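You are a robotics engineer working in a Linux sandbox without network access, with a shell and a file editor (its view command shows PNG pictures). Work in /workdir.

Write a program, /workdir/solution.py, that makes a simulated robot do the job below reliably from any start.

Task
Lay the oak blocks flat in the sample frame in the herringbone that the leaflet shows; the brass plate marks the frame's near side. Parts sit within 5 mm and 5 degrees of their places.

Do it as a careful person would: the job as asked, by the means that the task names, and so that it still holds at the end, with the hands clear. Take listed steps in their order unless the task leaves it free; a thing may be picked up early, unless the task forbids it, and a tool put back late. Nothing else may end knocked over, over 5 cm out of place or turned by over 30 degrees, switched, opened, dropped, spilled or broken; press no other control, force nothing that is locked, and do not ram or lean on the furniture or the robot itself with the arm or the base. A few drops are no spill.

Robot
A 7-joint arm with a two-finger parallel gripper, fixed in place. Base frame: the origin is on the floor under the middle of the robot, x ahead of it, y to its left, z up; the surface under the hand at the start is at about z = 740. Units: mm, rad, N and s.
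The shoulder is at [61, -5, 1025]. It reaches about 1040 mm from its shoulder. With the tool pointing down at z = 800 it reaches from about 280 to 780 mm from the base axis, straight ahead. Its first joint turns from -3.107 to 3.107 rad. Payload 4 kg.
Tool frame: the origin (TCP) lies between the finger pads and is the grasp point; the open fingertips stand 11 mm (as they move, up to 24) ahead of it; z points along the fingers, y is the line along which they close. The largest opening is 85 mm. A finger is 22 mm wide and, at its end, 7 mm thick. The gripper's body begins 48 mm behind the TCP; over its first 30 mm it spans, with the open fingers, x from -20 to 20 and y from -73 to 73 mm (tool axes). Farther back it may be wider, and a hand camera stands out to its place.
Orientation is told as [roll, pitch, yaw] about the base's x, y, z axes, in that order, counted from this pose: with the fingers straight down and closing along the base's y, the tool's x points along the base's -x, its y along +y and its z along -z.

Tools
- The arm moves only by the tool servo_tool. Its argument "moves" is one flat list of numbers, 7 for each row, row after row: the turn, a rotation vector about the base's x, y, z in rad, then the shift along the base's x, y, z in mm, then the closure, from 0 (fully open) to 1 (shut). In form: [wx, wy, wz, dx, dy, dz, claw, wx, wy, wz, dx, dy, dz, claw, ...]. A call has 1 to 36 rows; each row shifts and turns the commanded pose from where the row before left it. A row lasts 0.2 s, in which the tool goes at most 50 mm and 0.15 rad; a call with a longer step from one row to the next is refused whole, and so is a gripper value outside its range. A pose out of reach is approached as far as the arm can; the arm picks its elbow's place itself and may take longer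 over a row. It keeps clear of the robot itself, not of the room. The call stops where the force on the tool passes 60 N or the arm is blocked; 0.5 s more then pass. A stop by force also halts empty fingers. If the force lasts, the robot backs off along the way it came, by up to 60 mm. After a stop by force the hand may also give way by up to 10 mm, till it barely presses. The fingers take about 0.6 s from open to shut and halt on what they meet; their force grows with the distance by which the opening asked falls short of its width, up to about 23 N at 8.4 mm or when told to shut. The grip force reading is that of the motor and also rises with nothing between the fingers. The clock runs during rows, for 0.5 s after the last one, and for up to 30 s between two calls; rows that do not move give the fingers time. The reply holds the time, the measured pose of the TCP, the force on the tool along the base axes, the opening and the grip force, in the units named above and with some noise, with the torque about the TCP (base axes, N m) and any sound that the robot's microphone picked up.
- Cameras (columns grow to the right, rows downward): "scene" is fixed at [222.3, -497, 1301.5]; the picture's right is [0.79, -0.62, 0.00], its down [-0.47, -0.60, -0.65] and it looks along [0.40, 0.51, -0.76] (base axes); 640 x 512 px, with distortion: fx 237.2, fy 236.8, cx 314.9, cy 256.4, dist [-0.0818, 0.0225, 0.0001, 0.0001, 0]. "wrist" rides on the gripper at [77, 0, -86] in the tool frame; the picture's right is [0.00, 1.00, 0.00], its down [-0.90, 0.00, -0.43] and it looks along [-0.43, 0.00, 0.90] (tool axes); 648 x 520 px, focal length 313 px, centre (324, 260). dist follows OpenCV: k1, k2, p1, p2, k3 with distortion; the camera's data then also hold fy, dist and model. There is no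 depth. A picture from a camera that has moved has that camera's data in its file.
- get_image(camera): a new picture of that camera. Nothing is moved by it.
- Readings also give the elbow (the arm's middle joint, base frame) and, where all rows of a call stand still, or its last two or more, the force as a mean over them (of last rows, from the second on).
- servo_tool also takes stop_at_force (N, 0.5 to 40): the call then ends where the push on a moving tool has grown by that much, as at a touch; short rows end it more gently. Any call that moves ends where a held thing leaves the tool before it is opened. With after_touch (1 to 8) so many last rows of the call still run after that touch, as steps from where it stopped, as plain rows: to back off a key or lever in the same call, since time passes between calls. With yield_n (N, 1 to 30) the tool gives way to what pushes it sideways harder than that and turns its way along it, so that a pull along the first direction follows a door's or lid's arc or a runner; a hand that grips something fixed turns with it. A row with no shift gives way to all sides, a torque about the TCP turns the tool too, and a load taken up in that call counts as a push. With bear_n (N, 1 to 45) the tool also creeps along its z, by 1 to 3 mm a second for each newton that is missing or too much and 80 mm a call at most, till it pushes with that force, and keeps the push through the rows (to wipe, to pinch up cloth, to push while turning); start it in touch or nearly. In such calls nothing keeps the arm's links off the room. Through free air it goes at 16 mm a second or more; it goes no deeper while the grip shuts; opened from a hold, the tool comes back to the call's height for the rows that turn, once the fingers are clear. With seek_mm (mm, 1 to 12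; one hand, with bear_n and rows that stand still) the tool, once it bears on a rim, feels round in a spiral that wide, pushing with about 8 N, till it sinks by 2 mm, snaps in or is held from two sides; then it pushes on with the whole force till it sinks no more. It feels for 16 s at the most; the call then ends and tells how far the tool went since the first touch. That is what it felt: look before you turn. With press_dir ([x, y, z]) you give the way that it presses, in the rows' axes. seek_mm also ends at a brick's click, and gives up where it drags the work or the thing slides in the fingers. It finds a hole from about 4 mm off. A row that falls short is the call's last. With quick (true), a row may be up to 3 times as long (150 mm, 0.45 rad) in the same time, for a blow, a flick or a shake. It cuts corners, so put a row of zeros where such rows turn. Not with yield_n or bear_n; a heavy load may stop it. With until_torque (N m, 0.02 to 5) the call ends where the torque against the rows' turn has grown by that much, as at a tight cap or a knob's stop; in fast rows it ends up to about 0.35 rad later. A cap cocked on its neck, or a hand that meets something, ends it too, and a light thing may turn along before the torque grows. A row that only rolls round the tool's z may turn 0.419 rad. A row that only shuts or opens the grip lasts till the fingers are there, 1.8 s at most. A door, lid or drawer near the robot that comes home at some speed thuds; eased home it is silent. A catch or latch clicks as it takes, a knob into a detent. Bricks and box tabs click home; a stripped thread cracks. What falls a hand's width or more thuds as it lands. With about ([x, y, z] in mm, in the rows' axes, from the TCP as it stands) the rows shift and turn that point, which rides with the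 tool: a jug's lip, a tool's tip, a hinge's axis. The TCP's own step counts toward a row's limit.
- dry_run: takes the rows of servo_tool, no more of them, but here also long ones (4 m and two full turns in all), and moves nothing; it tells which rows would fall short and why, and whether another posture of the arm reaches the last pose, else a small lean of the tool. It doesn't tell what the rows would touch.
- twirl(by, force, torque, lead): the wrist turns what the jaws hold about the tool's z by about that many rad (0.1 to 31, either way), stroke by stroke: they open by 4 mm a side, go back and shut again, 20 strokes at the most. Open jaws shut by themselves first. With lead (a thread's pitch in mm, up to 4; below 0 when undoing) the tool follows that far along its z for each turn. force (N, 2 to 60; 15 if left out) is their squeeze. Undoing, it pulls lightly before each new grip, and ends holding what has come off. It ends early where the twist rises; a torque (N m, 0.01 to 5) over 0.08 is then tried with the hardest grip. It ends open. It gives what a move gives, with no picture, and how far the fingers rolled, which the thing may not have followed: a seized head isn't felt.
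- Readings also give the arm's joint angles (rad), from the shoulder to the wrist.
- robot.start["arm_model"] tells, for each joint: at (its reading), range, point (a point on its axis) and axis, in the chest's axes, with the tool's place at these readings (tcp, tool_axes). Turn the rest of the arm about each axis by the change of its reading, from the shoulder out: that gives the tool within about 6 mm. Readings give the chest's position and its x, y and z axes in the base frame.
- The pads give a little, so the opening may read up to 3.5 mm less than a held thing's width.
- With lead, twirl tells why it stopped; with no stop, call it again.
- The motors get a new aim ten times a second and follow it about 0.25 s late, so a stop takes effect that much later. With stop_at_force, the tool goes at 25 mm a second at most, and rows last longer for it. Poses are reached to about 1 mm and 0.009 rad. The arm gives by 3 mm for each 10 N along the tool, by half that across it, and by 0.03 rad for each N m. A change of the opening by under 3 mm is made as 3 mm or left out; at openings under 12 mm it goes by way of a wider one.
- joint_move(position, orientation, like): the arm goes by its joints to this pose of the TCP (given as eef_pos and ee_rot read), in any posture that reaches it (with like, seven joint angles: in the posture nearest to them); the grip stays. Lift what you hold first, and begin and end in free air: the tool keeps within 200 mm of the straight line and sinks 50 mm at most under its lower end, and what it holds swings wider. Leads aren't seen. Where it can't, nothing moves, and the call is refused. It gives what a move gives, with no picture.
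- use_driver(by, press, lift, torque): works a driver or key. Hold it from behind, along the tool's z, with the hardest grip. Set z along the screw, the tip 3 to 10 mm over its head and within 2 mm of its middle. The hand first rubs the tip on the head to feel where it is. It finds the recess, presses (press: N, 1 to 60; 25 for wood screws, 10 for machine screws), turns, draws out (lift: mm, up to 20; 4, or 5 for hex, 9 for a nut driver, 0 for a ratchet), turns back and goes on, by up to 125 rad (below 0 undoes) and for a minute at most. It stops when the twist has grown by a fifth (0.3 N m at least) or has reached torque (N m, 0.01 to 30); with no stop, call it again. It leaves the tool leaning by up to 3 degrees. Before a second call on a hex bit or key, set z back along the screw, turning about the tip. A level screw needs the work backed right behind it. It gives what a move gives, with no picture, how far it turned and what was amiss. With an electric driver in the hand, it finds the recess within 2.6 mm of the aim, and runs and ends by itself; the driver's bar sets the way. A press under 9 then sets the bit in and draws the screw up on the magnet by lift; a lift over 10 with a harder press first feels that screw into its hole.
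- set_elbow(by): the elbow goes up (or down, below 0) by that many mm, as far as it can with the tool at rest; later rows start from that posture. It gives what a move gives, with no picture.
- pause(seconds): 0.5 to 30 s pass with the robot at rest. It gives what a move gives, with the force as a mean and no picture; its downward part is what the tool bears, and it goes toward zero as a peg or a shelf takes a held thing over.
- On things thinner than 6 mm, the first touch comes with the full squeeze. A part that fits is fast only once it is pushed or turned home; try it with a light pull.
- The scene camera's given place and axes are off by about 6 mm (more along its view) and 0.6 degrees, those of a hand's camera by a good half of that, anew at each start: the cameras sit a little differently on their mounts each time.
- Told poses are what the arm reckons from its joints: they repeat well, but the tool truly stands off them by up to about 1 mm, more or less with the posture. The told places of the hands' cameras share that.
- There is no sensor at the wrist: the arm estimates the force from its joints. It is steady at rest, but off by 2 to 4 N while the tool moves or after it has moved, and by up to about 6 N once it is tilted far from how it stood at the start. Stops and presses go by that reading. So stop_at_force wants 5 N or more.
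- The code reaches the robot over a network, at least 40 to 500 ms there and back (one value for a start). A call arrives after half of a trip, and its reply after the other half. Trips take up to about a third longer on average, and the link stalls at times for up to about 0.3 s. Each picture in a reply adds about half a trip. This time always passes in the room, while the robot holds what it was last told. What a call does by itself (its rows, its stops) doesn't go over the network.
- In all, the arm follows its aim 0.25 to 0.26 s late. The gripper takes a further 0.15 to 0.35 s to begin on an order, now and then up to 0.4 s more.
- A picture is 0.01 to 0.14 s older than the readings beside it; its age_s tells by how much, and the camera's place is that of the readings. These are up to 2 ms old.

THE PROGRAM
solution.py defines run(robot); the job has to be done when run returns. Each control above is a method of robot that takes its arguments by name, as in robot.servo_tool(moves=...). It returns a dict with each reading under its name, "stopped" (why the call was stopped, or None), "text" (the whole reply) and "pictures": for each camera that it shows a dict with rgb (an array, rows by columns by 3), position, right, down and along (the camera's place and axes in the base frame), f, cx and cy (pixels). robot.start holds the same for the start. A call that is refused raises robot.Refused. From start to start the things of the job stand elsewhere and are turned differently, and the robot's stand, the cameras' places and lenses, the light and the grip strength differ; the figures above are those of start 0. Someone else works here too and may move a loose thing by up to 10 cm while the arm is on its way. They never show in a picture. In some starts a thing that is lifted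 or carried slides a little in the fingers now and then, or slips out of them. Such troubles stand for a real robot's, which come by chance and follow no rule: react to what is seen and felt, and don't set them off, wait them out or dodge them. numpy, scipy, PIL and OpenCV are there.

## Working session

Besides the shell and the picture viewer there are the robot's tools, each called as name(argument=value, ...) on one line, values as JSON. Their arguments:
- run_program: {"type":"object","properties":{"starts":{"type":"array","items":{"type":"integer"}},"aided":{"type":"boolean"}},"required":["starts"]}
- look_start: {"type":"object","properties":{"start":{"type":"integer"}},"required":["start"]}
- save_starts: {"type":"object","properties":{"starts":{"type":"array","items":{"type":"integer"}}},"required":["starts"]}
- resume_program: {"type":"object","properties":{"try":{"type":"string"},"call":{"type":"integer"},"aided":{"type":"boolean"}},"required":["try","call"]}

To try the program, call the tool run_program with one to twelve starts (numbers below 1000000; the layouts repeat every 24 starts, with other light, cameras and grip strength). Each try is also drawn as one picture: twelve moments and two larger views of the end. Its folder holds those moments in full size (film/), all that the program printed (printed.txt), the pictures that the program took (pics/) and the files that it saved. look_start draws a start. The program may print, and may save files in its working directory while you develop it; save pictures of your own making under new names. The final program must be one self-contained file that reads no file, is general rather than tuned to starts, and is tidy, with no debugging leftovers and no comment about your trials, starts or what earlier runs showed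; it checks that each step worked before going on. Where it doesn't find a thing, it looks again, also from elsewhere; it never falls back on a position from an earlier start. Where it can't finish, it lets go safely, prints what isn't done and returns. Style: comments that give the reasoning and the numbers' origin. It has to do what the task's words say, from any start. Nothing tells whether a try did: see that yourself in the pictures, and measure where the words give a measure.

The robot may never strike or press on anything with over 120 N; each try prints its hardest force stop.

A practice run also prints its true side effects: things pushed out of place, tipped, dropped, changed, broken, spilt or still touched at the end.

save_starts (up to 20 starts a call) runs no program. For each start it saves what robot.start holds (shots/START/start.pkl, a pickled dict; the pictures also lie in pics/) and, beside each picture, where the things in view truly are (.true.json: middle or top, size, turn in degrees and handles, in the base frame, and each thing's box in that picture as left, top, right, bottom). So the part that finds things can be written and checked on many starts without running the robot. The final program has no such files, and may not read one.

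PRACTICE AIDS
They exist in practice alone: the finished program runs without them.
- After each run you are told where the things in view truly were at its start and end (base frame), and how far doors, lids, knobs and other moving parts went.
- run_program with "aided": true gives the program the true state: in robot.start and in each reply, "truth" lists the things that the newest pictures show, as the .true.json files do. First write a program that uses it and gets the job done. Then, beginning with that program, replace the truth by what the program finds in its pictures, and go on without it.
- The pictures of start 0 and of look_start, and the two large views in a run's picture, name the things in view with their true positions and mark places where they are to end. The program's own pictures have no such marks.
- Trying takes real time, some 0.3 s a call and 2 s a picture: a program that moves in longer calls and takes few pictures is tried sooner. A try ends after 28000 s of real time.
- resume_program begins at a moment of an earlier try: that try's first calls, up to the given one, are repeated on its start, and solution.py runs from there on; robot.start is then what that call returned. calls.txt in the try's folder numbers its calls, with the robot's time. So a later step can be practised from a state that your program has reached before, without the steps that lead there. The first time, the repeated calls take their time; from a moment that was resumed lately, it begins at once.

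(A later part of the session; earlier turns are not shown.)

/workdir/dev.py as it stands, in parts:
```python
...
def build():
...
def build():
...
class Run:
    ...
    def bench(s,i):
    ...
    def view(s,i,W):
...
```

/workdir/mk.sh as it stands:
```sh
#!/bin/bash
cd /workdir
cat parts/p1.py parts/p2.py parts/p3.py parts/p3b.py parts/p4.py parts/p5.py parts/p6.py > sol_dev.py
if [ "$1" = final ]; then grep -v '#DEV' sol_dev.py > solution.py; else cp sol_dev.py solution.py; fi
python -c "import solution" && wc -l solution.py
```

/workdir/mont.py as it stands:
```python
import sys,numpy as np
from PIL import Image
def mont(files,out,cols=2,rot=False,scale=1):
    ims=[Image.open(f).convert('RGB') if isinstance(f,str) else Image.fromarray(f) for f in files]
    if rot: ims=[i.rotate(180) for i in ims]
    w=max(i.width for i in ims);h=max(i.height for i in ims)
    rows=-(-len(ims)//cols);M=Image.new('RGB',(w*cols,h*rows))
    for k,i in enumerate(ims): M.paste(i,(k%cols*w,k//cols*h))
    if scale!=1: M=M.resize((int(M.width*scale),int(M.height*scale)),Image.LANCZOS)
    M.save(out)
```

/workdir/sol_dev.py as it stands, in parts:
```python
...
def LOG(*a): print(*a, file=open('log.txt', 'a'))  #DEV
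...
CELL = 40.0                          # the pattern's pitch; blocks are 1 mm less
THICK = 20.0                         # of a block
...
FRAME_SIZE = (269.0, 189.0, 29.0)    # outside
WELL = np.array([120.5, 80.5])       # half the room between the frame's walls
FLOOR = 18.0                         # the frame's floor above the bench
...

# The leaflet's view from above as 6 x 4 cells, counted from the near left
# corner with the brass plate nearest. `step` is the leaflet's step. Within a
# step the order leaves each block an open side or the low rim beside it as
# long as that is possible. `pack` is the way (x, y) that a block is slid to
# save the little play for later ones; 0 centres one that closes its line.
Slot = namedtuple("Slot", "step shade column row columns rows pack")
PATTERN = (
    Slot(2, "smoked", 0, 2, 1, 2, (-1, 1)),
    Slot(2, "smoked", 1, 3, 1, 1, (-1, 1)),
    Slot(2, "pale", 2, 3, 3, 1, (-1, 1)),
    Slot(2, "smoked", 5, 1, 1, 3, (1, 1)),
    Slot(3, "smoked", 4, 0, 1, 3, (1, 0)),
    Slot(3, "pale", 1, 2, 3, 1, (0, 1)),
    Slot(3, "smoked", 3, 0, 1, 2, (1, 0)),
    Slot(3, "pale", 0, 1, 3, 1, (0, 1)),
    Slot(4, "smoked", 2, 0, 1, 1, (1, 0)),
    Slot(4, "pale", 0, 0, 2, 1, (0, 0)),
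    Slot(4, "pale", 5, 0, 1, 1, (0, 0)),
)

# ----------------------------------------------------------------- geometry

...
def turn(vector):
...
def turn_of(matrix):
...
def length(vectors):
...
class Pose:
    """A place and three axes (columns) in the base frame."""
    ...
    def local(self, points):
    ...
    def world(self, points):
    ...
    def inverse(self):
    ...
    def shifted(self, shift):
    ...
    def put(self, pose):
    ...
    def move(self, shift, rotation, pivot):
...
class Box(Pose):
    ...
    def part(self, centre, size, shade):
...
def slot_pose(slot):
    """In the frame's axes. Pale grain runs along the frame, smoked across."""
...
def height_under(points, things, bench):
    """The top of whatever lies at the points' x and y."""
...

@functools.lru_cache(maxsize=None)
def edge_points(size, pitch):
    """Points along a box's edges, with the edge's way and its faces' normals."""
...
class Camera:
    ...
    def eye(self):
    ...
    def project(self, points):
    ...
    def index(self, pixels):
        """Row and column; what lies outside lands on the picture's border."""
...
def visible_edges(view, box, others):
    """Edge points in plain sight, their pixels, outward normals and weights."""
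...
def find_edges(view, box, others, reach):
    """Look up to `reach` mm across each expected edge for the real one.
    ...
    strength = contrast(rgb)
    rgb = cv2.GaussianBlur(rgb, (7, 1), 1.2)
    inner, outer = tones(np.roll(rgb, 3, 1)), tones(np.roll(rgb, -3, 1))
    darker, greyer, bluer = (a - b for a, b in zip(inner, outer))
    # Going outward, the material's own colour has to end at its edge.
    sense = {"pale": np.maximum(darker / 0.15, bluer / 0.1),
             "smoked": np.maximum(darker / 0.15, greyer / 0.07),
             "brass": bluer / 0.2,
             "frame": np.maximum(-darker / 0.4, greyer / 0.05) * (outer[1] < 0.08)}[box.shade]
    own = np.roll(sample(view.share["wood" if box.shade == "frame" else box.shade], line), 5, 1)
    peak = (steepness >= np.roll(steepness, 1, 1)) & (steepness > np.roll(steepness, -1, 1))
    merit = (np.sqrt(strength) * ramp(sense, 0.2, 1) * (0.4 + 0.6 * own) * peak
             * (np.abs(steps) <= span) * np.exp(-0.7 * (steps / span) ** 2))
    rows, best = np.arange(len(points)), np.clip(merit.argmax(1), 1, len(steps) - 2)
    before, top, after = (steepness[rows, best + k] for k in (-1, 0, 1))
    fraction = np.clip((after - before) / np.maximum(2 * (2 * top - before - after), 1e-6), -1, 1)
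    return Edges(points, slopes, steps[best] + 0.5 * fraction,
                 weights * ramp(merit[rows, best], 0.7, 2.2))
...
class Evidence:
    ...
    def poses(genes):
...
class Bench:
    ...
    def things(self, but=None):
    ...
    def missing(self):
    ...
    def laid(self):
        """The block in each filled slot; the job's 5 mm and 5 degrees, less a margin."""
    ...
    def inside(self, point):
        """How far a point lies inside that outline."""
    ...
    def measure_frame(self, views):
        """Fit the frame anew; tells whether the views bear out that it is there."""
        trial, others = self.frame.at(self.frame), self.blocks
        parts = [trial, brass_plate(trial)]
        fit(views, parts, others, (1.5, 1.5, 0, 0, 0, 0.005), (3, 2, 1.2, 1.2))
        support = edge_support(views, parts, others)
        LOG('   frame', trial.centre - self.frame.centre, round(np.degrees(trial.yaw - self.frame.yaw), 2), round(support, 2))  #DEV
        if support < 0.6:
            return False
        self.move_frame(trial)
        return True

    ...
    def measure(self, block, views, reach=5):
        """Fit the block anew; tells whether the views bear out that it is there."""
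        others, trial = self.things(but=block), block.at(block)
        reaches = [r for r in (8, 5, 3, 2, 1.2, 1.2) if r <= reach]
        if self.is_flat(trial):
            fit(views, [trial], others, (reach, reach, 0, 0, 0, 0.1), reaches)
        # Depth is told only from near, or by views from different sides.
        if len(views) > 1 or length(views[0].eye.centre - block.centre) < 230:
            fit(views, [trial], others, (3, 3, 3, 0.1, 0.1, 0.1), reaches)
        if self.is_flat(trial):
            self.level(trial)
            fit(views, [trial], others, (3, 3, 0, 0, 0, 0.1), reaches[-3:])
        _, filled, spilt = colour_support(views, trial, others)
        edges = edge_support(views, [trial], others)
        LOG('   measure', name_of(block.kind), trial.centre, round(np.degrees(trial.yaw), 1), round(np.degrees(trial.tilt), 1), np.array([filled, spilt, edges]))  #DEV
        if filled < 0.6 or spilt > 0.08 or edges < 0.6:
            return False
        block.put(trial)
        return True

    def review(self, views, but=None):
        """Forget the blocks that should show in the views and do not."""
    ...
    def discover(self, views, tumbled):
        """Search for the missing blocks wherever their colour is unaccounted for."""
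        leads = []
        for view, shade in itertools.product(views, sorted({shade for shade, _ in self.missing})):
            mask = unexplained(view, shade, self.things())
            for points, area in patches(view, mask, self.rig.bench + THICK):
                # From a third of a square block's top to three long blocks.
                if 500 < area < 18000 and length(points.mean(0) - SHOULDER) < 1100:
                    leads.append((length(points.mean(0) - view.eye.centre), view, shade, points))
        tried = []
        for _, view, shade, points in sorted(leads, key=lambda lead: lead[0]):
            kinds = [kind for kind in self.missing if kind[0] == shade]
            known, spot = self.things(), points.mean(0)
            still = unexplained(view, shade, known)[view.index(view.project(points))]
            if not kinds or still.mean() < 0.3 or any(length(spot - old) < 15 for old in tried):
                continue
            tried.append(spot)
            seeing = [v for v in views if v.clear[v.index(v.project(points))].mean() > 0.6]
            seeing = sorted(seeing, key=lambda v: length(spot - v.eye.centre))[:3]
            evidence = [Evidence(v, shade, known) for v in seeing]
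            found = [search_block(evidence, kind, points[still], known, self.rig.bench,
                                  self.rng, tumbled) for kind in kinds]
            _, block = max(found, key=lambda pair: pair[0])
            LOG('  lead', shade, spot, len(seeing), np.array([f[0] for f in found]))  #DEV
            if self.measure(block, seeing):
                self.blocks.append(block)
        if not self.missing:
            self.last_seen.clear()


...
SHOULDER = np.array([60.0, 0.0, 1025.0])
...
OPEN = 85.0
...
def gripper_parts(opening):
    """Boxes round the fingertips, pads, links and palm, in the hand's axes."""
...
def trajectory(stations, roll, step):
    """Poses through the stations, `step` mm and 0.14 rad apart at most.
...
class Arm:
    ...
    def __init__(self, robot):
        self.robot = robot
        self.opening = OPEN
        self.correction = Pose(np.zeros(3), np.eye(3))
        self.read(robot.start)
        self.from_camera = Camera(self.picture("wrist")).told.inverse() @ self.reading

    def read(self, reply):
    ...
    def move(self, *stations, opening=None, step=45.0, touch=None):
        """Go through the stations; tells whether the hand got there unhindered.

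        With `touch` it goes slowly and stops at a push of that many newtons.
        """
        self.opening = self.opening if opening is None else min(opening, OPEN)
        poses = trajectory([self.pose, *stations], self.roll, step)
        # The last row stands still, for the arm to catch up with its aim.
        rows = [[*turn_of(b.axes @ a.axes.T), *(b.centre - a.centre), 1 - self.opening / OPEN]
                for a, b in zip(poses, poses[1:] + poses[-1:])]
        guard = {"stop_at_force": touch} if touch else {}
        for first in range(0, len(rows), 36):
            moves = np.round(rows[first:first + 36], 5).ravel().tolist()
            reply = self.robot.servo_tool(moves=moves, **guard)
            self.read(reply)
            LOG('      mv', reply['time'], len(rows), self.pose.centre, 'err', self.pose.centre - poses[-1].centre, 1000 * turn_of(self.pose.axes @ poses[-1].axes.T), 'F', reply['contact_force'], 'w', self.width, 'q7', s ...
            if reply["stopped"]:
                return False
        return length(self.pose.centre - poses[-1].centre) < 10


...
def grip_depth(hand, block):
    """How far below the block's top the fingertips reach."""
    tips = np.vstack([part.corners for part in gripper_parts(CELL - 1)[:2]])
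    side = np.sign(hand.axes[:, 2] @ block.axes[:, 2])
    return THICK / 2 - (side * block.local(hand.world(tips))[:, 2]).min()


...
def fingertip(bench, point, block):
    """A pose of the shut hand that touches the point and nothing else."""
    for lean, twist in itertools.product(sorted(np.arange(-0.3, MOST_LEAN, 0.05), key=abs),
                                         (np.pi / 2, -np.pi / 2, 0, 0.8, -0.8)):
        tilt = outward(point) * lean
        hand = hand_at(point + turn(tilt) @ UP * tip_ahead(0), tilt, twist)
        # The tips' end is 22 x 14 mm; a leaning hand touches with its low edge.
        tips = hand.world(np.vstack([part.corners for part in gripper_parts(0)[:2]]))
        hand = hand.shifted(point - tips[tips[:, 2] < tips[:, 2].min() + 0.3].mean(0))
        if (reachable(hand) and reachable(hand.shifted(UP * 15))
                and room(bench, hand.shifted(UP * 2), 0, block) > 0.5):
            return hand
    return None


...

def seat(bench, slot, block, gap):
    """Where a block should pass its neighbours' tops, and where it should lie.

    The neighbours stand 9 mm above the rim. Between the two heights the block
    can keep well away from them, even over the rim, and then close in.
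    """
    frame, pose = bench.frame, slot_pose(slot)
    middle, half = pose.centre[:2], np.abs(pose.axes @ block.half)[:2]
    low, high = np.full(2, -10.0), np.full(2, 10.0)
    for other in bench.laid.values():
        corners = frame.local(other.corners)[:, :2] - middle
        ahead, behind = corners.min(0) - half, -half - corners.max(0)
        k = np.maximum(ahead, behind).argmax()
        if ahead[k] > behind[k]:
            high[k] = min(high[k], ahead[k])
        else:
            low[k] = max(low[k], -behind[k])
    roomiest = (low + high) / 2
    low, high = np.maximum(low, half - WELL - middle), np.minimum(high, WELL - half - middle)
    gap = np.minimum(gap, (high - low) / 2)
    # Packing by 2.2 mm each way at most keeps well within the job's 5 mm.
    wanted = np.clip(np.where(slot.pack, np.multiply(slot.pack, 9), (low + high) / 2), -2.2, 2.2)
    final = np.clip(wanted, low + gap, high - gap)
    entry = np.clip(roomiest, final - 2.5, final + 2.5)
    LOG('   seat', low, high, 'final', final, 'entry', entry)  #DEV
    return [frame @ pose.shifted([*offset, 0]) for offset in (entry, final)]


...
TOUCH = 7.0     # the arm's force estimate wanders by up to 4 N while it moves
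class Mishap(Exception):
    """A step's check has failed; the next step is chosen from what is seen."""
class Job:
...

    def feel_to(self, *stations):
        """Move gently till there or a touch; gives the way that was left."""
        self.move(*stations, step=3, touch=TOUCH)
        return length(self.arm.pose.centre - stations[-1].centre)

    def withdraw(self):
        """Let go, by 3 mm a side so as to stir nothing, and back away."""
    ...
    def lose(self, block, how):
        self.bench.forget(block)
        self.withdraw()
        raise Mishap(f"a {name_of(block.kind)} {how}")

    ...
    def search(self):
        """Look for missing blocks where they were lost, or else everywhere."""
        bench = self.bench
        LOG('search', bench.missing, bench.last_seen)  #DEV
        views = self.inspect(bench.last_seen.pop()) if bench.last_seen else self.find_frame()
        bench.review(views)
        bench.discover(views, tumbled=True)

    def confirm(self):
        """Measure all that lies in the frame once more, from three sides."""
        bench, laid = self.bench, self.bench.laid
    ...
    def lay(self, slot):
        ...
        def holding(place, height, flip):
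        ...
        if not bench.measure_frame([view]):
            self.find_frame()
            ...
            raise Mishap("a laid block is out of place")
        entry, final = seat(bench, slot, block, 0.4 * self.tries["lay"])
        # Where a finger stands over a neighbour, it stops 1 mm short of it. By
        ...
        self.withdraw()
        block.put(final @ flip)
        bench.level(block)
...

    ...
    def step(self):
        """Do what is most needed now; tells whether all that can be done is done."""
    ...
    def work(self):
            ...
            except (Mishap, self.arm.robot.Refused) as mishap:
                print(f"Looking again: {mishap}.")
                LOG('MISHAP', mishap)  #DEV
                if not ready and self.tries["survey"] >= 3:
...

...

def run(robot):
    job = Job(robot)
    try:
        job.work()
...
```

View /workdir/pics/a.png

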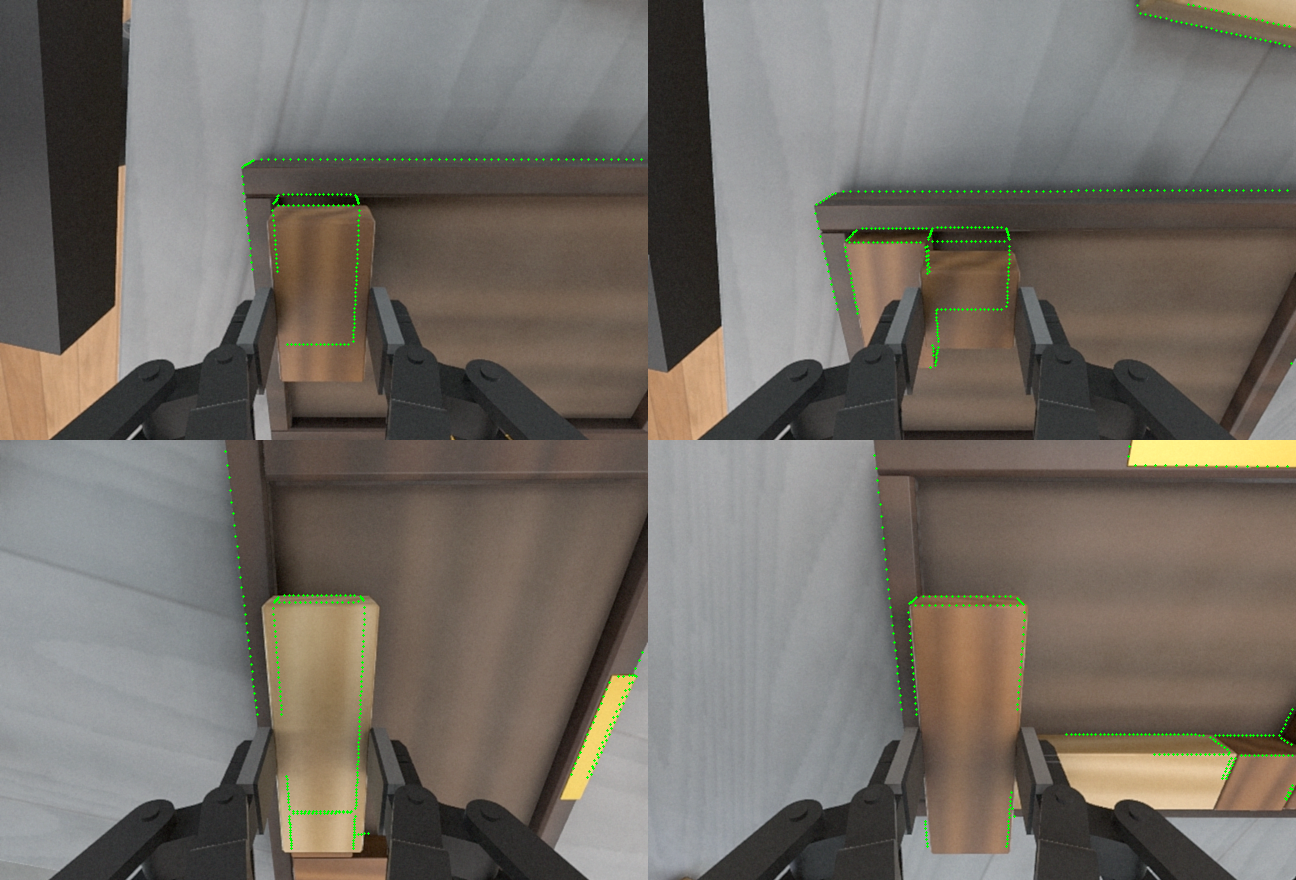

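```bash
cd /workdir && cat > ed.py <<'EOF'
def sub(part,*pairs):
    f=f'/workdir/parts/{part}.py';s=open(f).read()
    for a,b in zip(pairs[::2],pairs[1::2]):
        if isinstance(a,tuple):
            i=s.index(a[0]);j=s.index(a[1],i) if a[1] else len(s);s=s[:i]+b+s[j:]
        else:
            assert s.count(a)==1,(s.count(a),a);s=s.replace(a,b)
    open(f,'w').write(s)
EOF
python - <<'EOF'
from ed import sub
sub('p1',("# The leaflet's view from above","# ----------------------------------------------------------------- geometry"),'''# The leaflet's view from above as 6 x 4 cells, counted from the near left
# corner with the brass plate nearest. `step` is the leaflet's step. Within a
# step the order leaves each block an open side or the low rim beside it as
# long as that is possible. Each joint has 1 mm of play; `offset` (x, y) spends
# that of the early joints on the blocks that have to close a line.
Slot = namedtuple("Slot", "step shade column row columns rows offset")
PATTERN = (
    Slot(2, "smoked", 0, 2, 1, 2, (-1.0, 1.0)),
    Slot(2, "smoked", 1, 3, 1, 1, (-1.6, 1.0)),
    Slot(2, "pale", 2, 3, 3, 1, (-1.8, 1.0)),
    Slot(2, "smoked", 5, 1, 1, 3, (1.0, 1.0)),
    Slot(3, "smoked", 4, 0, 1, 3, (0.5, 0.4)),
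    Slot(3, "pale", 1, 2, 3, 1, (-0.2, 1.5)),
    Slot(3, "smoked", 3, 0, 1, 2, (1.0, 0.7)),
    Slot(3, "pale", 0, 1, 3, 1, (0.5, 1.5)),
    Slot(4, "smoked", 2, 0, 1, 1, (1.5, 0.7)),
    Slot(4, "pale", 0, 0, 2, 1, (0.7, 0.7)),
    Slot(4, "pale", 5, 0, 1, 1, (-0.3, 0.4)),
)

''')
sub('p2','''(outer[1] < 0.08)}[box.shade]''','''(outer[1] < 0.08)
             * (inner[2] - inner[1] < 0.15)}[box.shade]''')
sub('p4','''        self.correction = Pose(np.zeros(3), np.eye(3))
''','''        self.correction = self.slack = Pose(np.zeros(3), np.eye(3))
''',("        poses = trajectory([self.pose, *stations]",None),'''        poses = trajectory([self.pose @ self.slack, *stations], self.roll, step)
        # Rows at rest let the arm catch up; after a long way that takes a second.
        poses += poses[-1:] * (5 if len(poses) > 8 and not touch else 1)
        rows = [[*turn_of(b.axes @ a.axes.T), *(b.centre - a.centre), 1 - self.opening / OPEN]
                for a, b in zip(poses, poses[1:])]
        guard = {"stop_at_force": touch} if touch else {}
        for first in range(0, len(rows), 36):
            moves = np.round(rows[first:first + 36], 5).ravel().tolist()
            reply = self.robot.servo_tool(moves=moves, **guard)
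            self.read(reply)
            LOG('      mv', reply['time'], len(rows), self.pose.centre, 'err', self.pose.centre - poses[-1].centre, 1000 * turn_of(self.pose.axes @ poses[-1].axes.T), 'F', reply['contact_force'], 'w', self.width, 'q7', self.roll, (reply['stopped'] or '')[:45])  #DEV
            if reply["stopped"]:
                break
        miss = self.pose.inverse() @ poses[-1]
        # A miss of a millimetre is mostly play in the joints, with the arm's
        # aim where it was sent. After a stop or a wider miss the aim is off too.
        share = 0 if reply["stopped"] or length(miss.centre) > 1.2 else 0.6
        self.slack = Pose(miss.centre * share, turn(turn_of(miss.axes) * share))
        return not reply["stopped"] and length(miss.centre) < 10


''')
sub('p3b','''(1.5, 1.5, 0, 0, 0, 0.005)''','''(1, 1, 0, 0, 0, 0.003)''',
'''        if filled < 0.6 or spilt > 0.08 or edges < 0.6:
            return False
''','''        # Colour that spills over is no fault while a block of that shade is
        # missing, which may lie close by. Sharp edges make up for a sheen.
        absent = sum(count for (shade, _), count in self.missing.items() if shade == block.shade)
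        if absent > (block not in self.blocks) and self.outline is not None and self.inside(trial.centre) > 0:
            spilt = 0
        if edges < 0.6 or filled + edges < 1.25 or spilt > 0.08:
            return False
''',
'''                if 500 < area < 18000 and length(points.mean(0) - SHOULDER) < 1100:''',
'''                if 500 < area < 18000 and (self.inside(points.mean(0)) > -150 if tumbled
                                           else length(points.mean(0) - SHOULDER) < 1100):''')
sub('p5',("def seat(",None),'''def way_in(bench, slot, block, margin):
    """Where a block should pass its neighbours' tops, pass the rim, and lie.

    The neighbours stand 9 mm above the rim. Between the two heights the block
    can keep well away from them, even over the rim, and then move in to at
    least `margin` from the walls, easing a neighbour aside if need be.
    """
    frame, pose = bench.frame, slot_pose(slot)
    middle, half = pose.centre[:2], np.abs(pose.axes @ block.half)[:2]
    low, high = np.full(2, -10.0), np.full(2, 10.0)
    for other in bench.laid.values():
        corners = frame.local(other.corners)[:, :2] - middle
        ahead, behind = corners.min(0) - half, -half - corners.max(0)
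        k = np.maximum(ahead, behind).argmax()
        if ahead[k] > behind[k]:
            high[k] = min(high[k], ahead[k])
        else:
            low[k] = max(low[k], -behind[k])
    entry = np.clip((low + high) / 2, np.subtract(slot.offset, 2.5), np.add(slot.offset, 2.5))
    first, last = half - WELL - middle, WELL - half - middle
    margin = np.clip((np.minimum(high, last) - np.maximum(low, first)) / 2, margin, 2.5)
    passage = np.clip(slot.offset, first + margin, last - margin)
    LOG('   seat', np.maximum(low, first), np.minimum(high, last), 'entry', entry, 'passage', passage)  #DEV
    return [frame @ pose.shifted([*offset, 0]) for offset in (entry, passage, slot.offset)]


''')
sub('p6',("        entry, final = seat(","        self.withdraw()\n        block.put"),'''        entry, passage, final = way_in(bench, slot, block, 0.9 + 0.4 * self.tries["lay"])
        # Where a finger stands over a neighbour, it stops 1 mm short of it. By
        # then the block is two thirds in, and it slides down the rest.
        tips = holding(final, 0, flip).world(np.vstack([tip_corners(CELL), tip_corners(CELL + 6)]))
        short = (height_under(tips, bench.things(block), bench.rig.bench) - tips[:, 2]).max() + 1
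        rim = FRAME_SIZE[2] - FLOOR
        stages = [(entry, rim + 3), (passage, rim + 2), (passage, max(short, 2))]
        if short < 2:
            stages.append((final, max(short, 0.6)))
        # Each stage starts from the measured pose, and so mends the last one's error.
        self.move(holding(entry, THICK + 3, flip), step=4)
        for place, height in stages:
            if self.feel_to(holding(place, height, flip)) > 2:
                self.move(holding(place, THICK + 9, flip), step=5)
                raise Mishap("the block has met something on its way in")
''','block.put(final @ flip)','block.put(place @ flip)',
'''        """Move gently till there or a touch; gives the way that was left."""
        self.move(*stations, step=3, touch=TOUCH)
        return length(self.arm.pose.centre - stations[-1].centre)''','''        """Go down gently till there or a touch; gives the depth that was left."""
        self.move(goal, step=3, touch=TOUCH)
        return goal.local(self.arm.pose.centre)[2]''','def feel_to(self, *stations):','def feel_to(self, goal):',
'''        bench.review(views)
        bench.discover(views, tumbled=True)
''','''        bench.review(views)
        bench.discover(views, tumbled=True)
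        if len(views) > 3:
            bench.discover(views, tumbled=False)
''')
sub('p4','''@functools.lru_cache(maxsize=None)
def hand_points''','''def tip_corners(opening):
    return np.vstack([part.corners for part in gripper_parts(opening)[:2]])


@functools.lru_cache(maxsize=None)
def hand_points''')
sub('p5','''    tips = np.vstack([part.corners for part in gripper_parts(CELL - 1)[:2]])
''','','block.local(hand.world(tips))','block.local(hand.world(tip_corners(CELL)))','hand.world(np.vstack([part.corners for part in gripper_parts(0)[:2]]))','hand.world(tip_corners(0))')
sub('p6','''                print(f"Looking again: {mishap}.")
''','''                print(f"Looking again: {mishap}.")
''','''def run(robot):
''','''def run(robot):
    globals()['print'] = lambda *a, **k: __import__('builtins').print(*a, **k) if k or 'lie in' in a[0] else None  #DEV
''')
EOF
cat > lg.sh <<'EOF'
#!/bin/bash
# short digest of the given runs
for d in $(ls -d /workdir/runs/$1_*); do echo "== $(basename $d): grips $(grep -c '  grip' $d/log.txt) parks $(grep -c ^park $d/log.txt) slides $(grep -c ^slide $d/log.txt) searches $(grep -c ^search $d/log.txt) $(grep 'look ' $d/log.txt | tail -1)"; grep MISHAP $d/log.txt | sed -E 's/MISHAP (a .* block|the block)?//' | sort | uniq -c | tr '\n' ';' | tr -s ' '; echo; done
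EOF
chmod +x lg.sh; ./mk.sh
```

```text
1696 solution.py
```

run_program(starts=[2,0])

```text
start 2: the program ran to its end; ended at 495 s after 271 calls; force stops 0; side effects: none; picture: runs/013_start2/film.png
truly, at the start (base frame, mm): sample frame middle [424.0, -9.0, 755.0], turned 17.0 degrees; short smoked oak block middle [544.0, -254.0, 750.0], turned 177.0 degrees; square smoked oak block middle [661.0, -343.0, 750.0], turned -22.0 degrees; long pale oak block middle [537.0, 398.0, 750.0], turned 158.0 degrees; long smoked oak block middle [535.0, 258.0, 750.0], turned -1.0 degrees; long pale oak block middle [443.0, -253.0, 750.0], turned 83.0 degrees; long smoked oak block middle [565.0, -432.0, 750.0], turned 54.0 degrees; long pale oak block middle [442.0, 188.0, 750.0], turned -173.0 degrees; short smoked oak block middle [405.0, 323.0, 750.0], turned 93.0 degrees; short pale oak block middle [645.0, -203.0, 750.0], turned -27.0 degrees; square smoked oak block middle [684.0, -43.0, 750.0], turned -71.0 degrees; square pale oak block middle [685.0, 300.0, 750.0], turned 49.0 degrees
truly, at the end (base frame, mm): sample frame middle [424.0, -9.0, 755.0], turned 17.0 degrees; short smoked oak block middle [315.0, 1.0, 768.0], turned -73.0 degrees; square smoked oak block middle [422.0, -70.0, 768.0], turned -73.0 degrees; long pale oak block middle [372.0, -44.0, 768.0], turned -163.0 degrees; long smoked oak block middle [513.0, 41.0, 768.0], turned -73.0 degrees; long pale oak block middle [397.0, 6.0, 768.0], turned 17.0 degrees; long smoked oak block middle [486.0, -9.0, 768.0], turned 107.0 degrees; long pale oak block middle [423.0, 55.0, 768.0], turned -163.0 degrees; short smoked oak block middle [454.0, -40.0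, 768.0], turned 107.0 degrees; short pale oak block middle [365.0, -88.0, 768.0], turned 17.0 degrees; square smoked oak block middle [347.0, 32.0, 768.0], turned -73.0 degrees; square pale oak block middle [536.0, -36.0, 768.0], turned 17.0 degrees
11 of 11 blocks lie in their places.

start 0: the program ran to its end; ended at 404 s after 242 calls; force stops 0; side effects: none; picture: runs/013_start0/film.png
truly, at the start (base frame, mm): sample frame middle [591.0, -71.0, 755.0], turned -89.0 degrees; short smoked oak block middle [564.0, -309.0, 750.0], turned 45.0 degrees; square smoked oak block middle [736.0, -393.0, 750.0], turned -37.0 degrees; long pale oak block middle [506.0, 281.0, 750.0], turned -78.0 degrees; long smoked oak block middle [366.0, 91.0, 750.0], turned -128.0 degrees; long pale oak block middle [363.0, -185.0, 750.0], turned 161.0 degrees; long smoked oak block middle [383.0, -435.0, 750.0], turned 150.0 degrees; long pale oak block middle [528.0, 127.0, 750.0], turned -20.0 degrees; short smoked oak block middle [612.0, 272.0, 750.0], turned -32.0 degrees; short pale oak block middle [812.0, -236.0, 750.0], turned -37.0 degrees; square smoked oak block middle [386.0, -54.0, 750.0], turned -27.0 degrees; square pale oak block middle [676.0, 177.0, 750.0], turned -75.0 degrees
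truly, at the end (base frame, mm): sample frame middle [591.0, -71.0, 755.0], turned -89.0 degrees; short smoked oak block middle [631.0, 30.0, 768.0], turned 1.0 degrees; square smoked oak block middle [532.0, -52.0, 768.0], turned 0.0 degrees; long pale oak block middle [572.0, -11.0, 768.0], turned -89.0 degrees; long smoked oak block middle [614.0, -171.0, 768.0], turned -179.0 degrees; long pale oak block middle [612.0, -51.0, 768.0], turned -89.0 degrees; long smoked oak block middle [573.0, -131.0, 768.0], turned -180.0 degrees; long pale oak block middle [653.0, -88.0, 768.0], turned -89.0 degrees; short smoked oak block middle [553.0, -91.0, 768.0], turned 0.0 degrees; short pale oak block middle [531.0, 7.0, 768.0], turned -89.0 degrees; square smoked oak block middle [651.0, -9.0, 768.0], turned 1.0 degrees; square pale oak block middle [533.0, -171.0, 768.0], turned -89.0 degrees; leaflet middle [881.0, 56.0, 873.0], turned -86.0 degrees
11 of 11 blocks lie in their places.
```

```bash
cd /workdir; ./lg.sh 013
```

```text
== 013_start0: grips 13 parks 2 slides 0 searches 0       look 64 cpu 25
 1 has met something on its way in;
== 013_start2: grips 13 parks 1 slides 0 searches 3       look 77 cpu 40
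 1 has met something on its way in; 1 has slipped out of the fingers;
```

View /workdir/runs/013_start0/film.png

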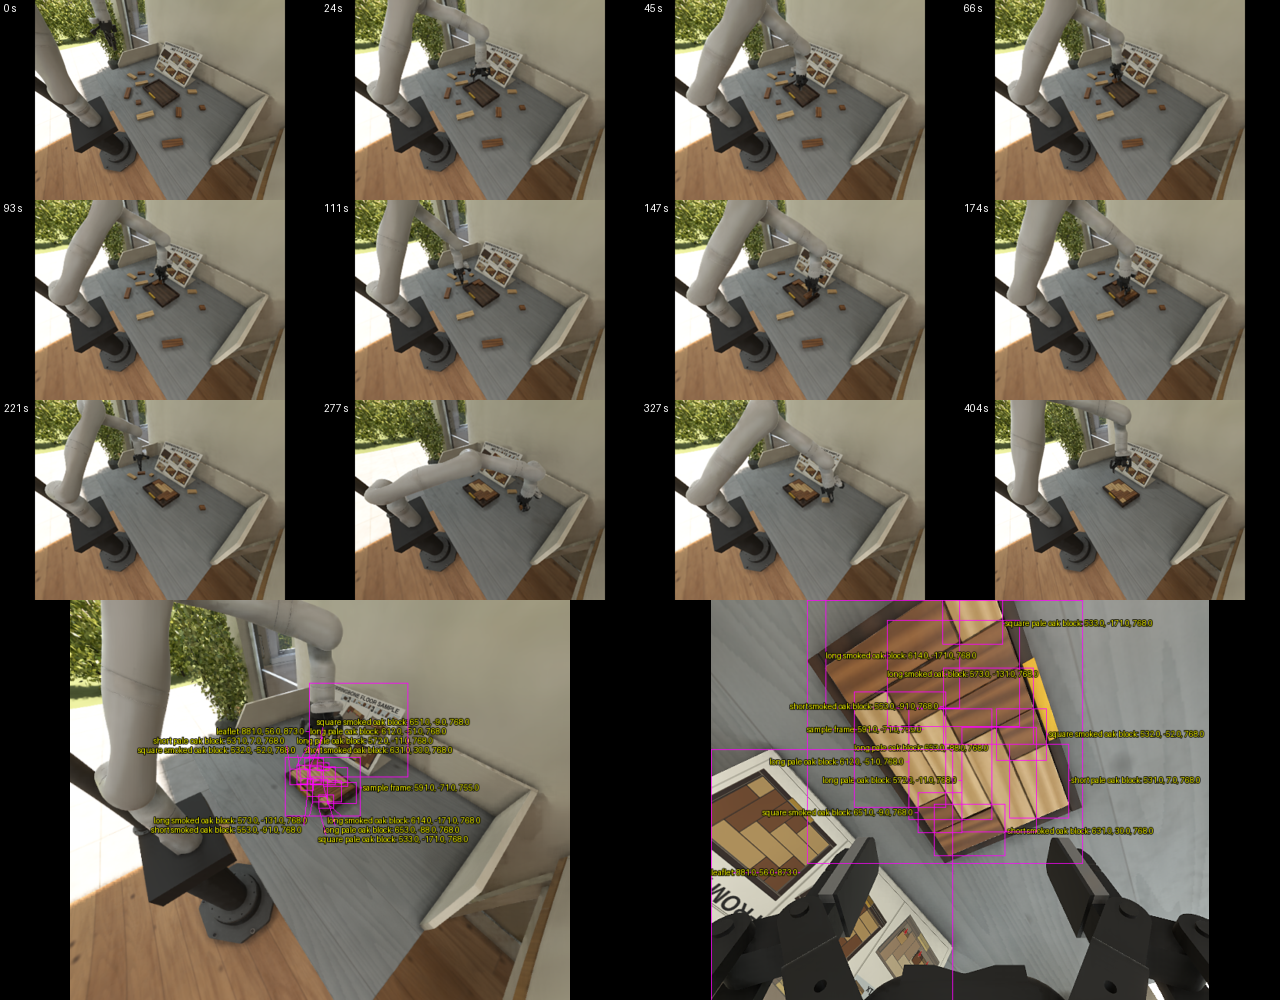

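```bash
cd /workdir && cat runs/013_start0/printed.txt; head -5 runs/013_start0/calls.txt | cut -c1-200; for s in 0 2; do grep -B12 -A12 "met something" runs/013_start$s/log.txt | cut -c1-150 | grep -v look; done; grep -B2 -A3 forget runs/013_start2/log.txt | grep -v "  mv" | cut -c1-150; grep "  end" runs/013_start2/log.txt | tr '\n' ' '
```

```text
11 of 11 blocks lie in their places.
1 0.1 s get_image
2 4.5 s servo_tool
3 4.6 s get_image
4 4.8 s get_image
5 6.4 s servo_tool
   measure long pale block [ 362.6  -184.04  749.82] -19.0 0.0 [0.98 0.   1.  ]
   grip [  0.27   0.22 -25.34] 0.0 -0.0
lay Slot(step=3, shade='pale', column=1, row=2, columns=3, rows=1, offset=(-0.2, 1.5))
      mv 198.3 23 [610.49 -49.69 822.16] err [ 0.32 -0.28 -0.  ] [-3.03  0.02 -3.36] F [-3.8, -2.1, -0.3] w 39.2 q7 1.464 
   frame [ 0.48 -0.48  0.  ] -0.15 0.83
   held [  0.14   0.07 -24.43] 0.0 -0.3 0.97
   seat [ -1.74 -10.  ] [ 0.38 -1.78] entry [-0.68 -1.  ] passage [-0.2  1.5]
      mv 199.9 3 [610.23 -49.47 815.3 ] err [ 0.36 -0.29  0.05] [-2.34  5.44  3.72] F [-2.4, -4.6, -1.3] w 39.2 q7 1.464 
      mv 201.5 5 [610.03 -50.07 809.7 ] err [ 0.16 -0.89  3.45] [2.73 1.54 7.77] F [-3.2, 0.2, 0.4] w 39.2 q7 1.482 stopped in row 5: the force on the
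      mv 203.0 4 [610.43 -49.57 821.8 ] err [ 0.56 -0.39  0.55] [ 2.74  1.53 -3.23] F [-0.7, -2.7, -0.9] w 39.2 q7 1.477 
MISHAP the block has met something on its way in
lay Slot(step=3, shade='pale', column=1, row=2, columns=3, rows=1, offset=(-0.2, 1.5))
      mv 204.7 4 [610.63 -49.67 821.7 ] err [-0.25  0.18  0.45] [ 0.74  1.5  -1.23] F [-0.3, -1.9, 0.5] w 39.2 q7 1.477 
   frame [-0.17 -0.07  0.  ] -0.04 0.82
   held [  0.09   0.07 -24.37] 0.0 -0.2 0.96
   seat [ -1.74 -10.  ] [ 0.38 -1.78] entry [-0.68 -1.  ] passage [-0.2  1.5]
      mv 206.3 3 [609.9  -48.9  815.91] err [0.21 0.3  0.71] [-5.3  -2.23 -2.55] F [-2.2, -0.5, -1.0] w 39.2 q7 1.463 
      mv 207.9 5 [609.4  -49.2  805.91] err [-0.29  0.   -0.29] [-5.33 -0.23 -0.59] F [-1.5, -1.8, 0.6] w 39.2 q7 1.459 
      mv 209.0 2 [611.6  -49.4  805.61] err [-0.6   0.26  0.41] [-5.33 -0.23 -2.59] F [-3.2, -3.6, 0.3] w 39.2 q7 1.461 
      mv 210.2 3 [611.7  -50.2  802.02] err [-0.5  -0.54  0.47] [ 1.61  3.88 -0.65] F [-4.0, -1.5, -2.6] w 39.2 q7 1.468 
      mv 212.0 1 [612.3  -49.7  801.52] err [ 0.3   0.17 -0.22] [ 0.96  2.33 -0.39] F [-2.0, -2.1, -1.6] w 45.5 q7 1.468 
      mv 213.3 3 [612.3  -50.1  816.71] err [-0.11 -0.58  0.2 ] [ 0.03 -1.92 -0.01] F [-1.3, -0.4, 1.1] w 45.5 q7 1.473 
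lay Slot(step=2, shade='smoked', column=1, row=3, columns=1, rows=1, offset=(-1.6, 1.0))
      mv 142.3 26 [346.96  28.24 823.62] err [-0.65 -1.1   0.1 ] [-2.26 -2.82  0.41] F [1.2, -0.4, -0.1] w 39.7 q7 0.066 
   frame [-0.52 -0.03  0.  ] 0.14 0.94
   held [ -0.34  -0.84 -26.68] 1.0 -0.3 0.7
   held [ -1.83  -0.72 -15.39] 15.0 -0.0 0.88
   seat [ -1.4 -10. ] [10.  1.] entry [0.9 0. ] passage [-1.6 -1.5]
      mv 144.5 6 [346.21  28.44 805.77] err [-0.32  0.34 -0.02] [ 3.77 -2.81 -0.22] F [1.2, 0.5, -0.4] w 39.7 q7 0.162 
      mv 146.0 4 [346.31  28.14 796.47] err [-0.39  0.02 -0.32] [ 3.38  3.49 -0.01] F [0.5, -1.0, -0.5] w 39.7 q7 0.157 
      mv 147.1 2 [345.21  27.14 796.47] err [0.27 1.21 0.67] [ 3.45 -6.51  0.1 ] F [1.9, 1.2, 2.6] w 39.7 q7 0.161 
      mv 148.3 3 [345.21  26.54 796.08] err [0.18 0.6  4.7 ] [-0.81  4.82  0.09] F [0.2, -0.4, 0.1] w 39.7 q7 0.155 stopped in row 3: the force on the
      mv 150.0 5 [344.42  25.84 811.47] err [-0.17 -0.06 -0.31] [-0.09 -7.92  1.54] F [0.5, -0.3, -1.9] w 39.7 q7 0.171 
MISHAP the block has met something on its way in
park [ 514.76 -142.51  764.13]
      mv 154.4 17 [ 515.01 -142.76  788.6 ] err [ 0.25 -0.24 -0.54] [-1.4  -7.88 -4.73] F [0.9, -1.0, 1.4] w 39.7 q7 0.604 
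   held [ -1.78  -0.75 -15.51] 14.9 -0.0 0.5
   held [  0.09  -0.78 -27.48] 0.7 -0.4 1.0
      mv 156.6 6 [ 520.35 -141.32  777.37] err [ 0.52 -0.3   0.15] [ 0.94 -2.12  0.67] F [0.3, -0.7, 0.0] w 39.7 q7 0.464 
      mv 157.8 1 [ 520.15 -141.22  777.47] err [ 0.11 -0.08  0.19] [ 0.56 -1.27  0.4 ] F [0.2, -0.6, 0.2] w 46.4 q7 0.464 
      mv 159.1 3 [ 520.15 -141.82  792.57] err [ 0.3  -0.42  0.1 ] [0.02 0.   0.  ] F [0.3, -0.3, -1.6] w 46.4 q7 0.469 
      mv 160.2 2 [ 519.85 -142.12  817.37] err [ 0.19 -0.01 -0.19] [0.02 0.   0.  ] F [0.4, -0.9, -1.1] w 70.3 q7 0.478 
   measure square smoked block [ 520.67 -140.18  749.73] -72.7 0.0 [0.88 0.   1.  ]
take square smoked block [ 520.67 -140.18  749.73] cost 3 tilt 0.0
lay Slot(step=2, shade='pale', column=2, row=3, columns=3, rows=1, offset=(-1.8, 1.0))
   forget long pale block [423.19  54.56 799.43]
MISHAP a long pale block has slipped out of the fingers
--
   held [  0.12  -0.69 -26.02] 0.0 -0.1 0.98
   measure short pale block [ 444.35 -234.6   749.73] 82.1 0.0 [0. 0. 0.]
   forget short pale block [ 444.35 -234.6   749.73]
   seat [-10.  -1.] [2.07 1.01] entry [-1.  -1.8] passage [1.5 0.7]
  end [-0.57  1.03 -0.  ]   end [-0.81  1.02 -0.  ]   end [-1.42  1.   -0.  ]   end [ 0.64  1.12 -0.  ]   end [-0.18  0.5  -0.  ]   end [-0.97  0.95 -0.  ]   end [ 0.85  0.54 -0.  ]   end [ 0.42  0.57 -0.  ]   end [ 1.22  1.28 -0.  ]   end [-0.27  0.84 -0.  ]   end [-0.38  0.24 -0.  ] 
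```

```bash
cd /workdir && ls runs/013_start0/film | tr '\n' ' '; ls runs/013_start0/pics | grep -c true; for s in 0 2; do grep -E "^lay|seat|laid|held|grip|frame " runs/013_start$s/log.txt | grep -v "  mv" | sed -E 's/lay Slot.*column=(.), row=(.).*/\n\1\2/' | tr '\n' ' ' | sed -E 's/ +grip/\n/g' | tr -s ' ' | cut -c1-260; echo; done; grep -B3 -A1 "laid" runs/013_start0/log.txt | grep look | tr '\n' ' '; grep -B3 "15.0 -0.0" runs/013_start2/log.txt
```

```text
00_0s.png 01_24s.png 02_45s.png 03_66s.png 04_93s.png 05_111s.png 06_147s.png 07_174s.png 08_221s.png 09_277s.png 10_327s.png 11_404s.png 0

 [ -0.14 0.39 -26.64] 0.0 -0.1 02 frame [-0.79 -0.32 0. ] -0.04 1.0 held [ -0.45 0.22 -26.3 ] 0.0 0.0 1.0 seat [ -1. -10.] [10. 1.] entry [0. 0.] passage [ 1.5 -1.5] laid [-0.83 0.92 -0. ] 0.1
 [ -0.22 0.23 -26.31] 0.0 -0.1 13 frame [-0.31 0.39 0. ] -0.07 1.0 held [ -0.17 0.05 -25.95] 0.0 0.0 1.0 seat [ -1.74 -10. ] [10. 1.] entry [0.9 0. ] passage [-1.6 -1.5] laid [-0.23 -2.68 -0. ] 0.3
 [ -0. 0.24 -26.74] 0.0 0.2 23 frame [0.6 0.45 0. ] 0.37 0.71 held [ -0.13 0.27 -25.92] 0.0 0.1 1.0 seat [ -1.13 -10. ] [10. 1.] entry [0.7 0. ] passage [-1.8 -1.5] laid [-1.54 0.11 -0. ] 0.1
 [ -0.42 0.4 -25.73] 0.0 0.0 51 frame [ 0.1 -0.26 0. ] -0.12 0.99 held [ -0.4 0.28 -25.37] 0.0 -0.1 0.98 seat [ -2.51 -10. ] [1. 1.] entry [3.5 0. ] passage [-0.75 -1.5 ] laid [ 0.32 0.61 -0. ] 0.3
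 [ 0.33 0.26 -27.15] 0.2 -0.1 40 frame [-0.25 -0.09 0. ] -0.04 1.0 held [ 0.19 0.24 -26.73] 0.0 0.1 0.97 seat [-10. -1.] [1.05 1.02] entry [-2. -2.1] passage [0.5 0.4] laid [-0.01 0.56 -0. ] 0.6
 [ 0.27 0.22 -25.34] 0.0 -0.0 12 frame [ 0.48 -0.48 0. ] -0.15 0.83 held [ 0.14 0.07 -24.43] 0.0 -0.3 0.97 seat [ -1.74 -10. ] [ 0.38 -1.78] entry [-0.68 -1. ] passage [-0.2 1.5] 12 frame [-0.17 -0.07 0. ] -0.04 0.82 held [ 0.09 0.07 -24.37] 0.0 -0.2 0.96 seat
 [ 0.75 0.28 -26.15] 0.0 0.2 30 frame [-0. 0.42 0. ] -0.0 1.0 held [ 0.68 0.18 -26.51] 0.0 0.2 0.91 seat [-10. -1.] [0.38 1.36] entry [-1.5 -1.8] passage [1. 0.7] laid [ 0.51 1.11 -0. ] -0.6
 [ 0.19 0.31 -26.28] 0.0 -0.0 01 frame [0.22 0.06 0. ] 0.06 0.79 held [ 0.07 0.33 -25.65] 0.0 0.0 1.0 seat [ -1. -10.] [1.13 1.36] entry [-2. -1.] passage [0.5 1.5] laid [-0.31 0.12 -0. ] 0.4
 [ -1.94 -0.05 -18.45] 10.9 0.0 held [ -1.77 0.11 -18.64] 11.4 -0.1 1.0
 [ -0.11 0.02 -26.31] 0.0 -0.8 20 frame [-0.15 0.29 0. ] 0.1 1.0 held [ -0.19 -0.02 -26.33] 0.0 -0.6 1.0 seat [-10. -1.] [1.13 0.69] entry [-1. -1.8] passage [1.5 0.7] laid [ 0.88 -0.17 -0. ] 0.7
 [ 26.52 0.16 -11.72] 20.1 0.3 held [ 26.51 0.17 -11.73] 20.5 0.3 1.0
 [ 0.49 0.11 -26.42] 0.0 -0.0 00 frame [ 0.32 -0.01 0. ] -0.1 0.75 held [ 0.31 0.12 -26.13] 0.0 -0.2 1.0 seat [-1. -1.] [1.65 0.69] entry [-1.8 -1.8] passage [0.7 0.7] laid [ 1.07 -0.18 -0. ] 0.2
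 [ 0.51 -0.05 -26.25] 0.0 0.2 50 frame [-0.34 0.08 0. ] 0.0 0.86 held [ 0.4 0.11 -26.26] 0.0 0.1 1.0 seat [-0.41 -1. ] [1. 1.52] entry [ 2.2 -2.1] passage [-0.3 0.4] laid [-0.3 -0.03 -0. ] -0.1 frame [ 0.3 -0.05 0. ] 0.08 0.89 


 [ 0.85 -0.85 -26.41] 0.4 -0.2 02 frame [-0.04 -0.66 0. ] 0.05 0.99 held [ 0.66 -0.77 -26.37] 0.5 -0.2 0.95 seat [ -1. -10.] [10. 1.] entry [0. 0.] passage [ 1.5 -1.5] laid [-0.45 1.1 -0. ] 0.1
 [ -0.28 -0.69 -26.79] 0.4 -0.4 13 frame [-0.52 -0.03 0. ] 0.14 0.94 held [ -0.34 -0.84 -26.68] 1.0 -0.3 0.7 held [ -1.83 -0.72 -15.39] 15.0 -0.0 0.88 seat [ -1.4 -10. ] [10. 1.] entry [0.9 0. ] passage [-1.6 -1.5] held [ -1.78 -0.75 -15.51] 14.9 -0.0 0.5 held
 [ -0.36 -0.91 -25.83] 0.0 -0.2 13 frame [0.07 0.31 0. ] 0.01 0.96 held [ -0.39 -0.99 -26.24] 0.0 -0.1 0.63 held [ -0.15 -0.69 -26.78] 1.4 -0.1 0.62 seat [ -1.4 -10. ] [10. 1.] entry [0.9 0. ] passage [-1.6 -1.5] laid [-0.72 0.97 -0. ] -0.3
 [ -0.24 -0.97 -26.72] 0.0 0.0 23
 [ 0.18 -1.05 -26.2 ] 0.0 -0.2 23 frame [-0.84 -1.07 0. ] 0.19 0.78 held [ 0.14 -0.93 -24.8 ] 0.0 -0.2 1.0 seat [ -1.64 -10. ] [10. 1.] entry [0.7 0. ] passage [-1.8 -1.5] laid [ 0.05 -0.94 -0. ] 0.3
 [ 0.06 -0.71 -25.83] 0.0 -0.2 51 frame [1. 1.29 0. ] -0.19 1.0 held [ -0.08 -0.87 -25.18] 0.9 -0.3 1.0 seat [ -0.85 -10. ] [1. 1.] entry [3.5 0. ] passage [-0.3 -1.5] laid [ 0.71 0.53 -0. ] -0.3
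 [ 0.21 -0.75 -25.63] 0.0 0.3 40 frame [ 0.25 -0.27 0. ] -0.08 1.0 held [ 0.18 -0.84 -24.51] 0.0 0.3 0.98 seat [-10. -1.] [ 1.43 -0.25] entry [-2. -2.1] passage [0.5 0.4] laid [ 0.53 0.81 -0. ] 0.1
 [-48.9 -0.47 -26.19] 0.0 -0.6 12 frame [-0.36 0.21 0. ] 0.02 0.82 held [-48.98 -0.48 -25.07] 0.4 -0.6 0.99 seat [ -1.4 -10. ] [ 1.39 -0.25] entry [-0.01 -1. ] passage [-0.2 1.5] laid [-1.05 0.99 -0. ] -0.2
 [ 0.18 -1.01 -26.71] 0.4 -0.2 30 frame [0.12 0.7 0. ] -0.11 0.99 held [ -0.07 -0.9 -26.08] 0.4 -0.1 0.92 seat [-10. -1.] [1.39 1.8 ] entry [-1.5 -1.8] passage [1. 0.7] laid [ 1.21 0.56 -0. ] 0.2
 [ -0.54 -0.84 -26.42] 0.7 -0.0 01 frame [ 0.01 -0.3 0. ] -0.05 0.8 held [ -0.66 -0.89 -25.49] 0.6 -0.0 0.98 seat [ -1. -10.] [2.07 1.8 ] entry [-2. -1.] passage [0.54 1.5 ] laid [ 0.36 0.3 -0. ] -0.3
 [ 0.09 -0.67 -26.04] 0.0 -0.1 20 frame [-0.25 0.22 0. ] -0.04 0.77 held [ 0.12 -0.69 -26.02] 0.0 -0.1 0.98 seat [-10. -1.] [2.07 1.01] entry [-1. -1.8] passage [1.5 0.7] laid [ 1.58 0.73 -0. ] -0.1
 [ 0.28 -0.45 -27.59] 2.6 0.0 00 frame [ 0.34 -0.14 0. ] -0.01 0.78 held [ 0.14 -0.56 -27.11] 2.2 0.0 1.0 seat [-1. -1.] [2.53 1.01] entry [-1.8 -1.8] passage [0.76 0.7 ] laid [ 0.65 1. -0. ] 0.1
 [ 0.41 -1.28 -26.41] 0.4 -0.1 50 frame [-0.12 0.37 0. ] 0.1 0.9 held [ 0.36 -0.92 -26.2 ] 1.3 -0.2 0.95 seat [-0.32 -1. ] [1. 1.44] entry [ 2.2 -2.1] passage [-0.3 0.4] laid [-0.37 0.44 -0. ] -0.1 frame [ 0.13 -0.71 0. ] 0.0 0.9 

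      look 12 cpu 12       look 16 cpu 13       look 20 cpu 14       look 24 cpu 15       look 28 cpu 16       look 33 cpu 17       look 37 cpu 19       look 41 cpu 20       look 49 cpu 21       look 57 cpu 23       look 61 cpu 24       look 24 cpu 23
   frame [-0.52 -0.03  0.  ] 0.14 0.94
   held [ -0.34  -0.84 -26.68] 1.0 -0.3 0.7
   held [ -1.83  -0.72 -15.39] 15.0 -0.0 0.88
```

```bash
cd /workdir && cat >> dev.py <<'EOF'
def zoom(S,v,b,others,reach=2,k=4,pad=25):
    P,px,n,w=S.visible_edges(v,b,others);e=S.find_edges(v,b,others,reach)
    c=v.project(b.corners);x0,y0=np.maximum(c.min(0)-pad,0).astype(int);x1,y1=(c.max(0)+pad).astype(int)
    im=(255*(v.rgb/255).clip(0,1)**.7).astype('u1')[y0:y1,x0:x1];im=cv2.resize(im,None,fx=k,fy=k,interpolation=cv2.INTER_CUBIC)
    T=lambda p:tuple(((p-(x0,y0)+.5)*k-.5).round().astype(int).tolist())
    for p,q,m,ww,w0 in zip(px,n,e.misses,e.weights,w):
        cv2.circle(im,T(p),1,(0,255,0),-1)
        if ww>.2*w0: cv2.circle(im,T(p+q*m),2,(255,0,0),1)
    return im
EOF
cat > t.py <<'EOF'
from dev import *
S=build();ims=[]
for r,i,a in (('013_start0',16,1),('013_start2',24,0),('013_start0',49,1)):
    R=Run(S,r);W=R.bench(i+a);v=R.view(i,W);b=min(W.blocks,key=lambda b:S.length((b.centre-R.D[i]['hand'][0])[:2]))
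    ims.append(zoom(S,v,b,W.things(b),k=3))
mont(ims,'pics/a.png',3)
EOF
python t.py
```

```text
(no output)
```

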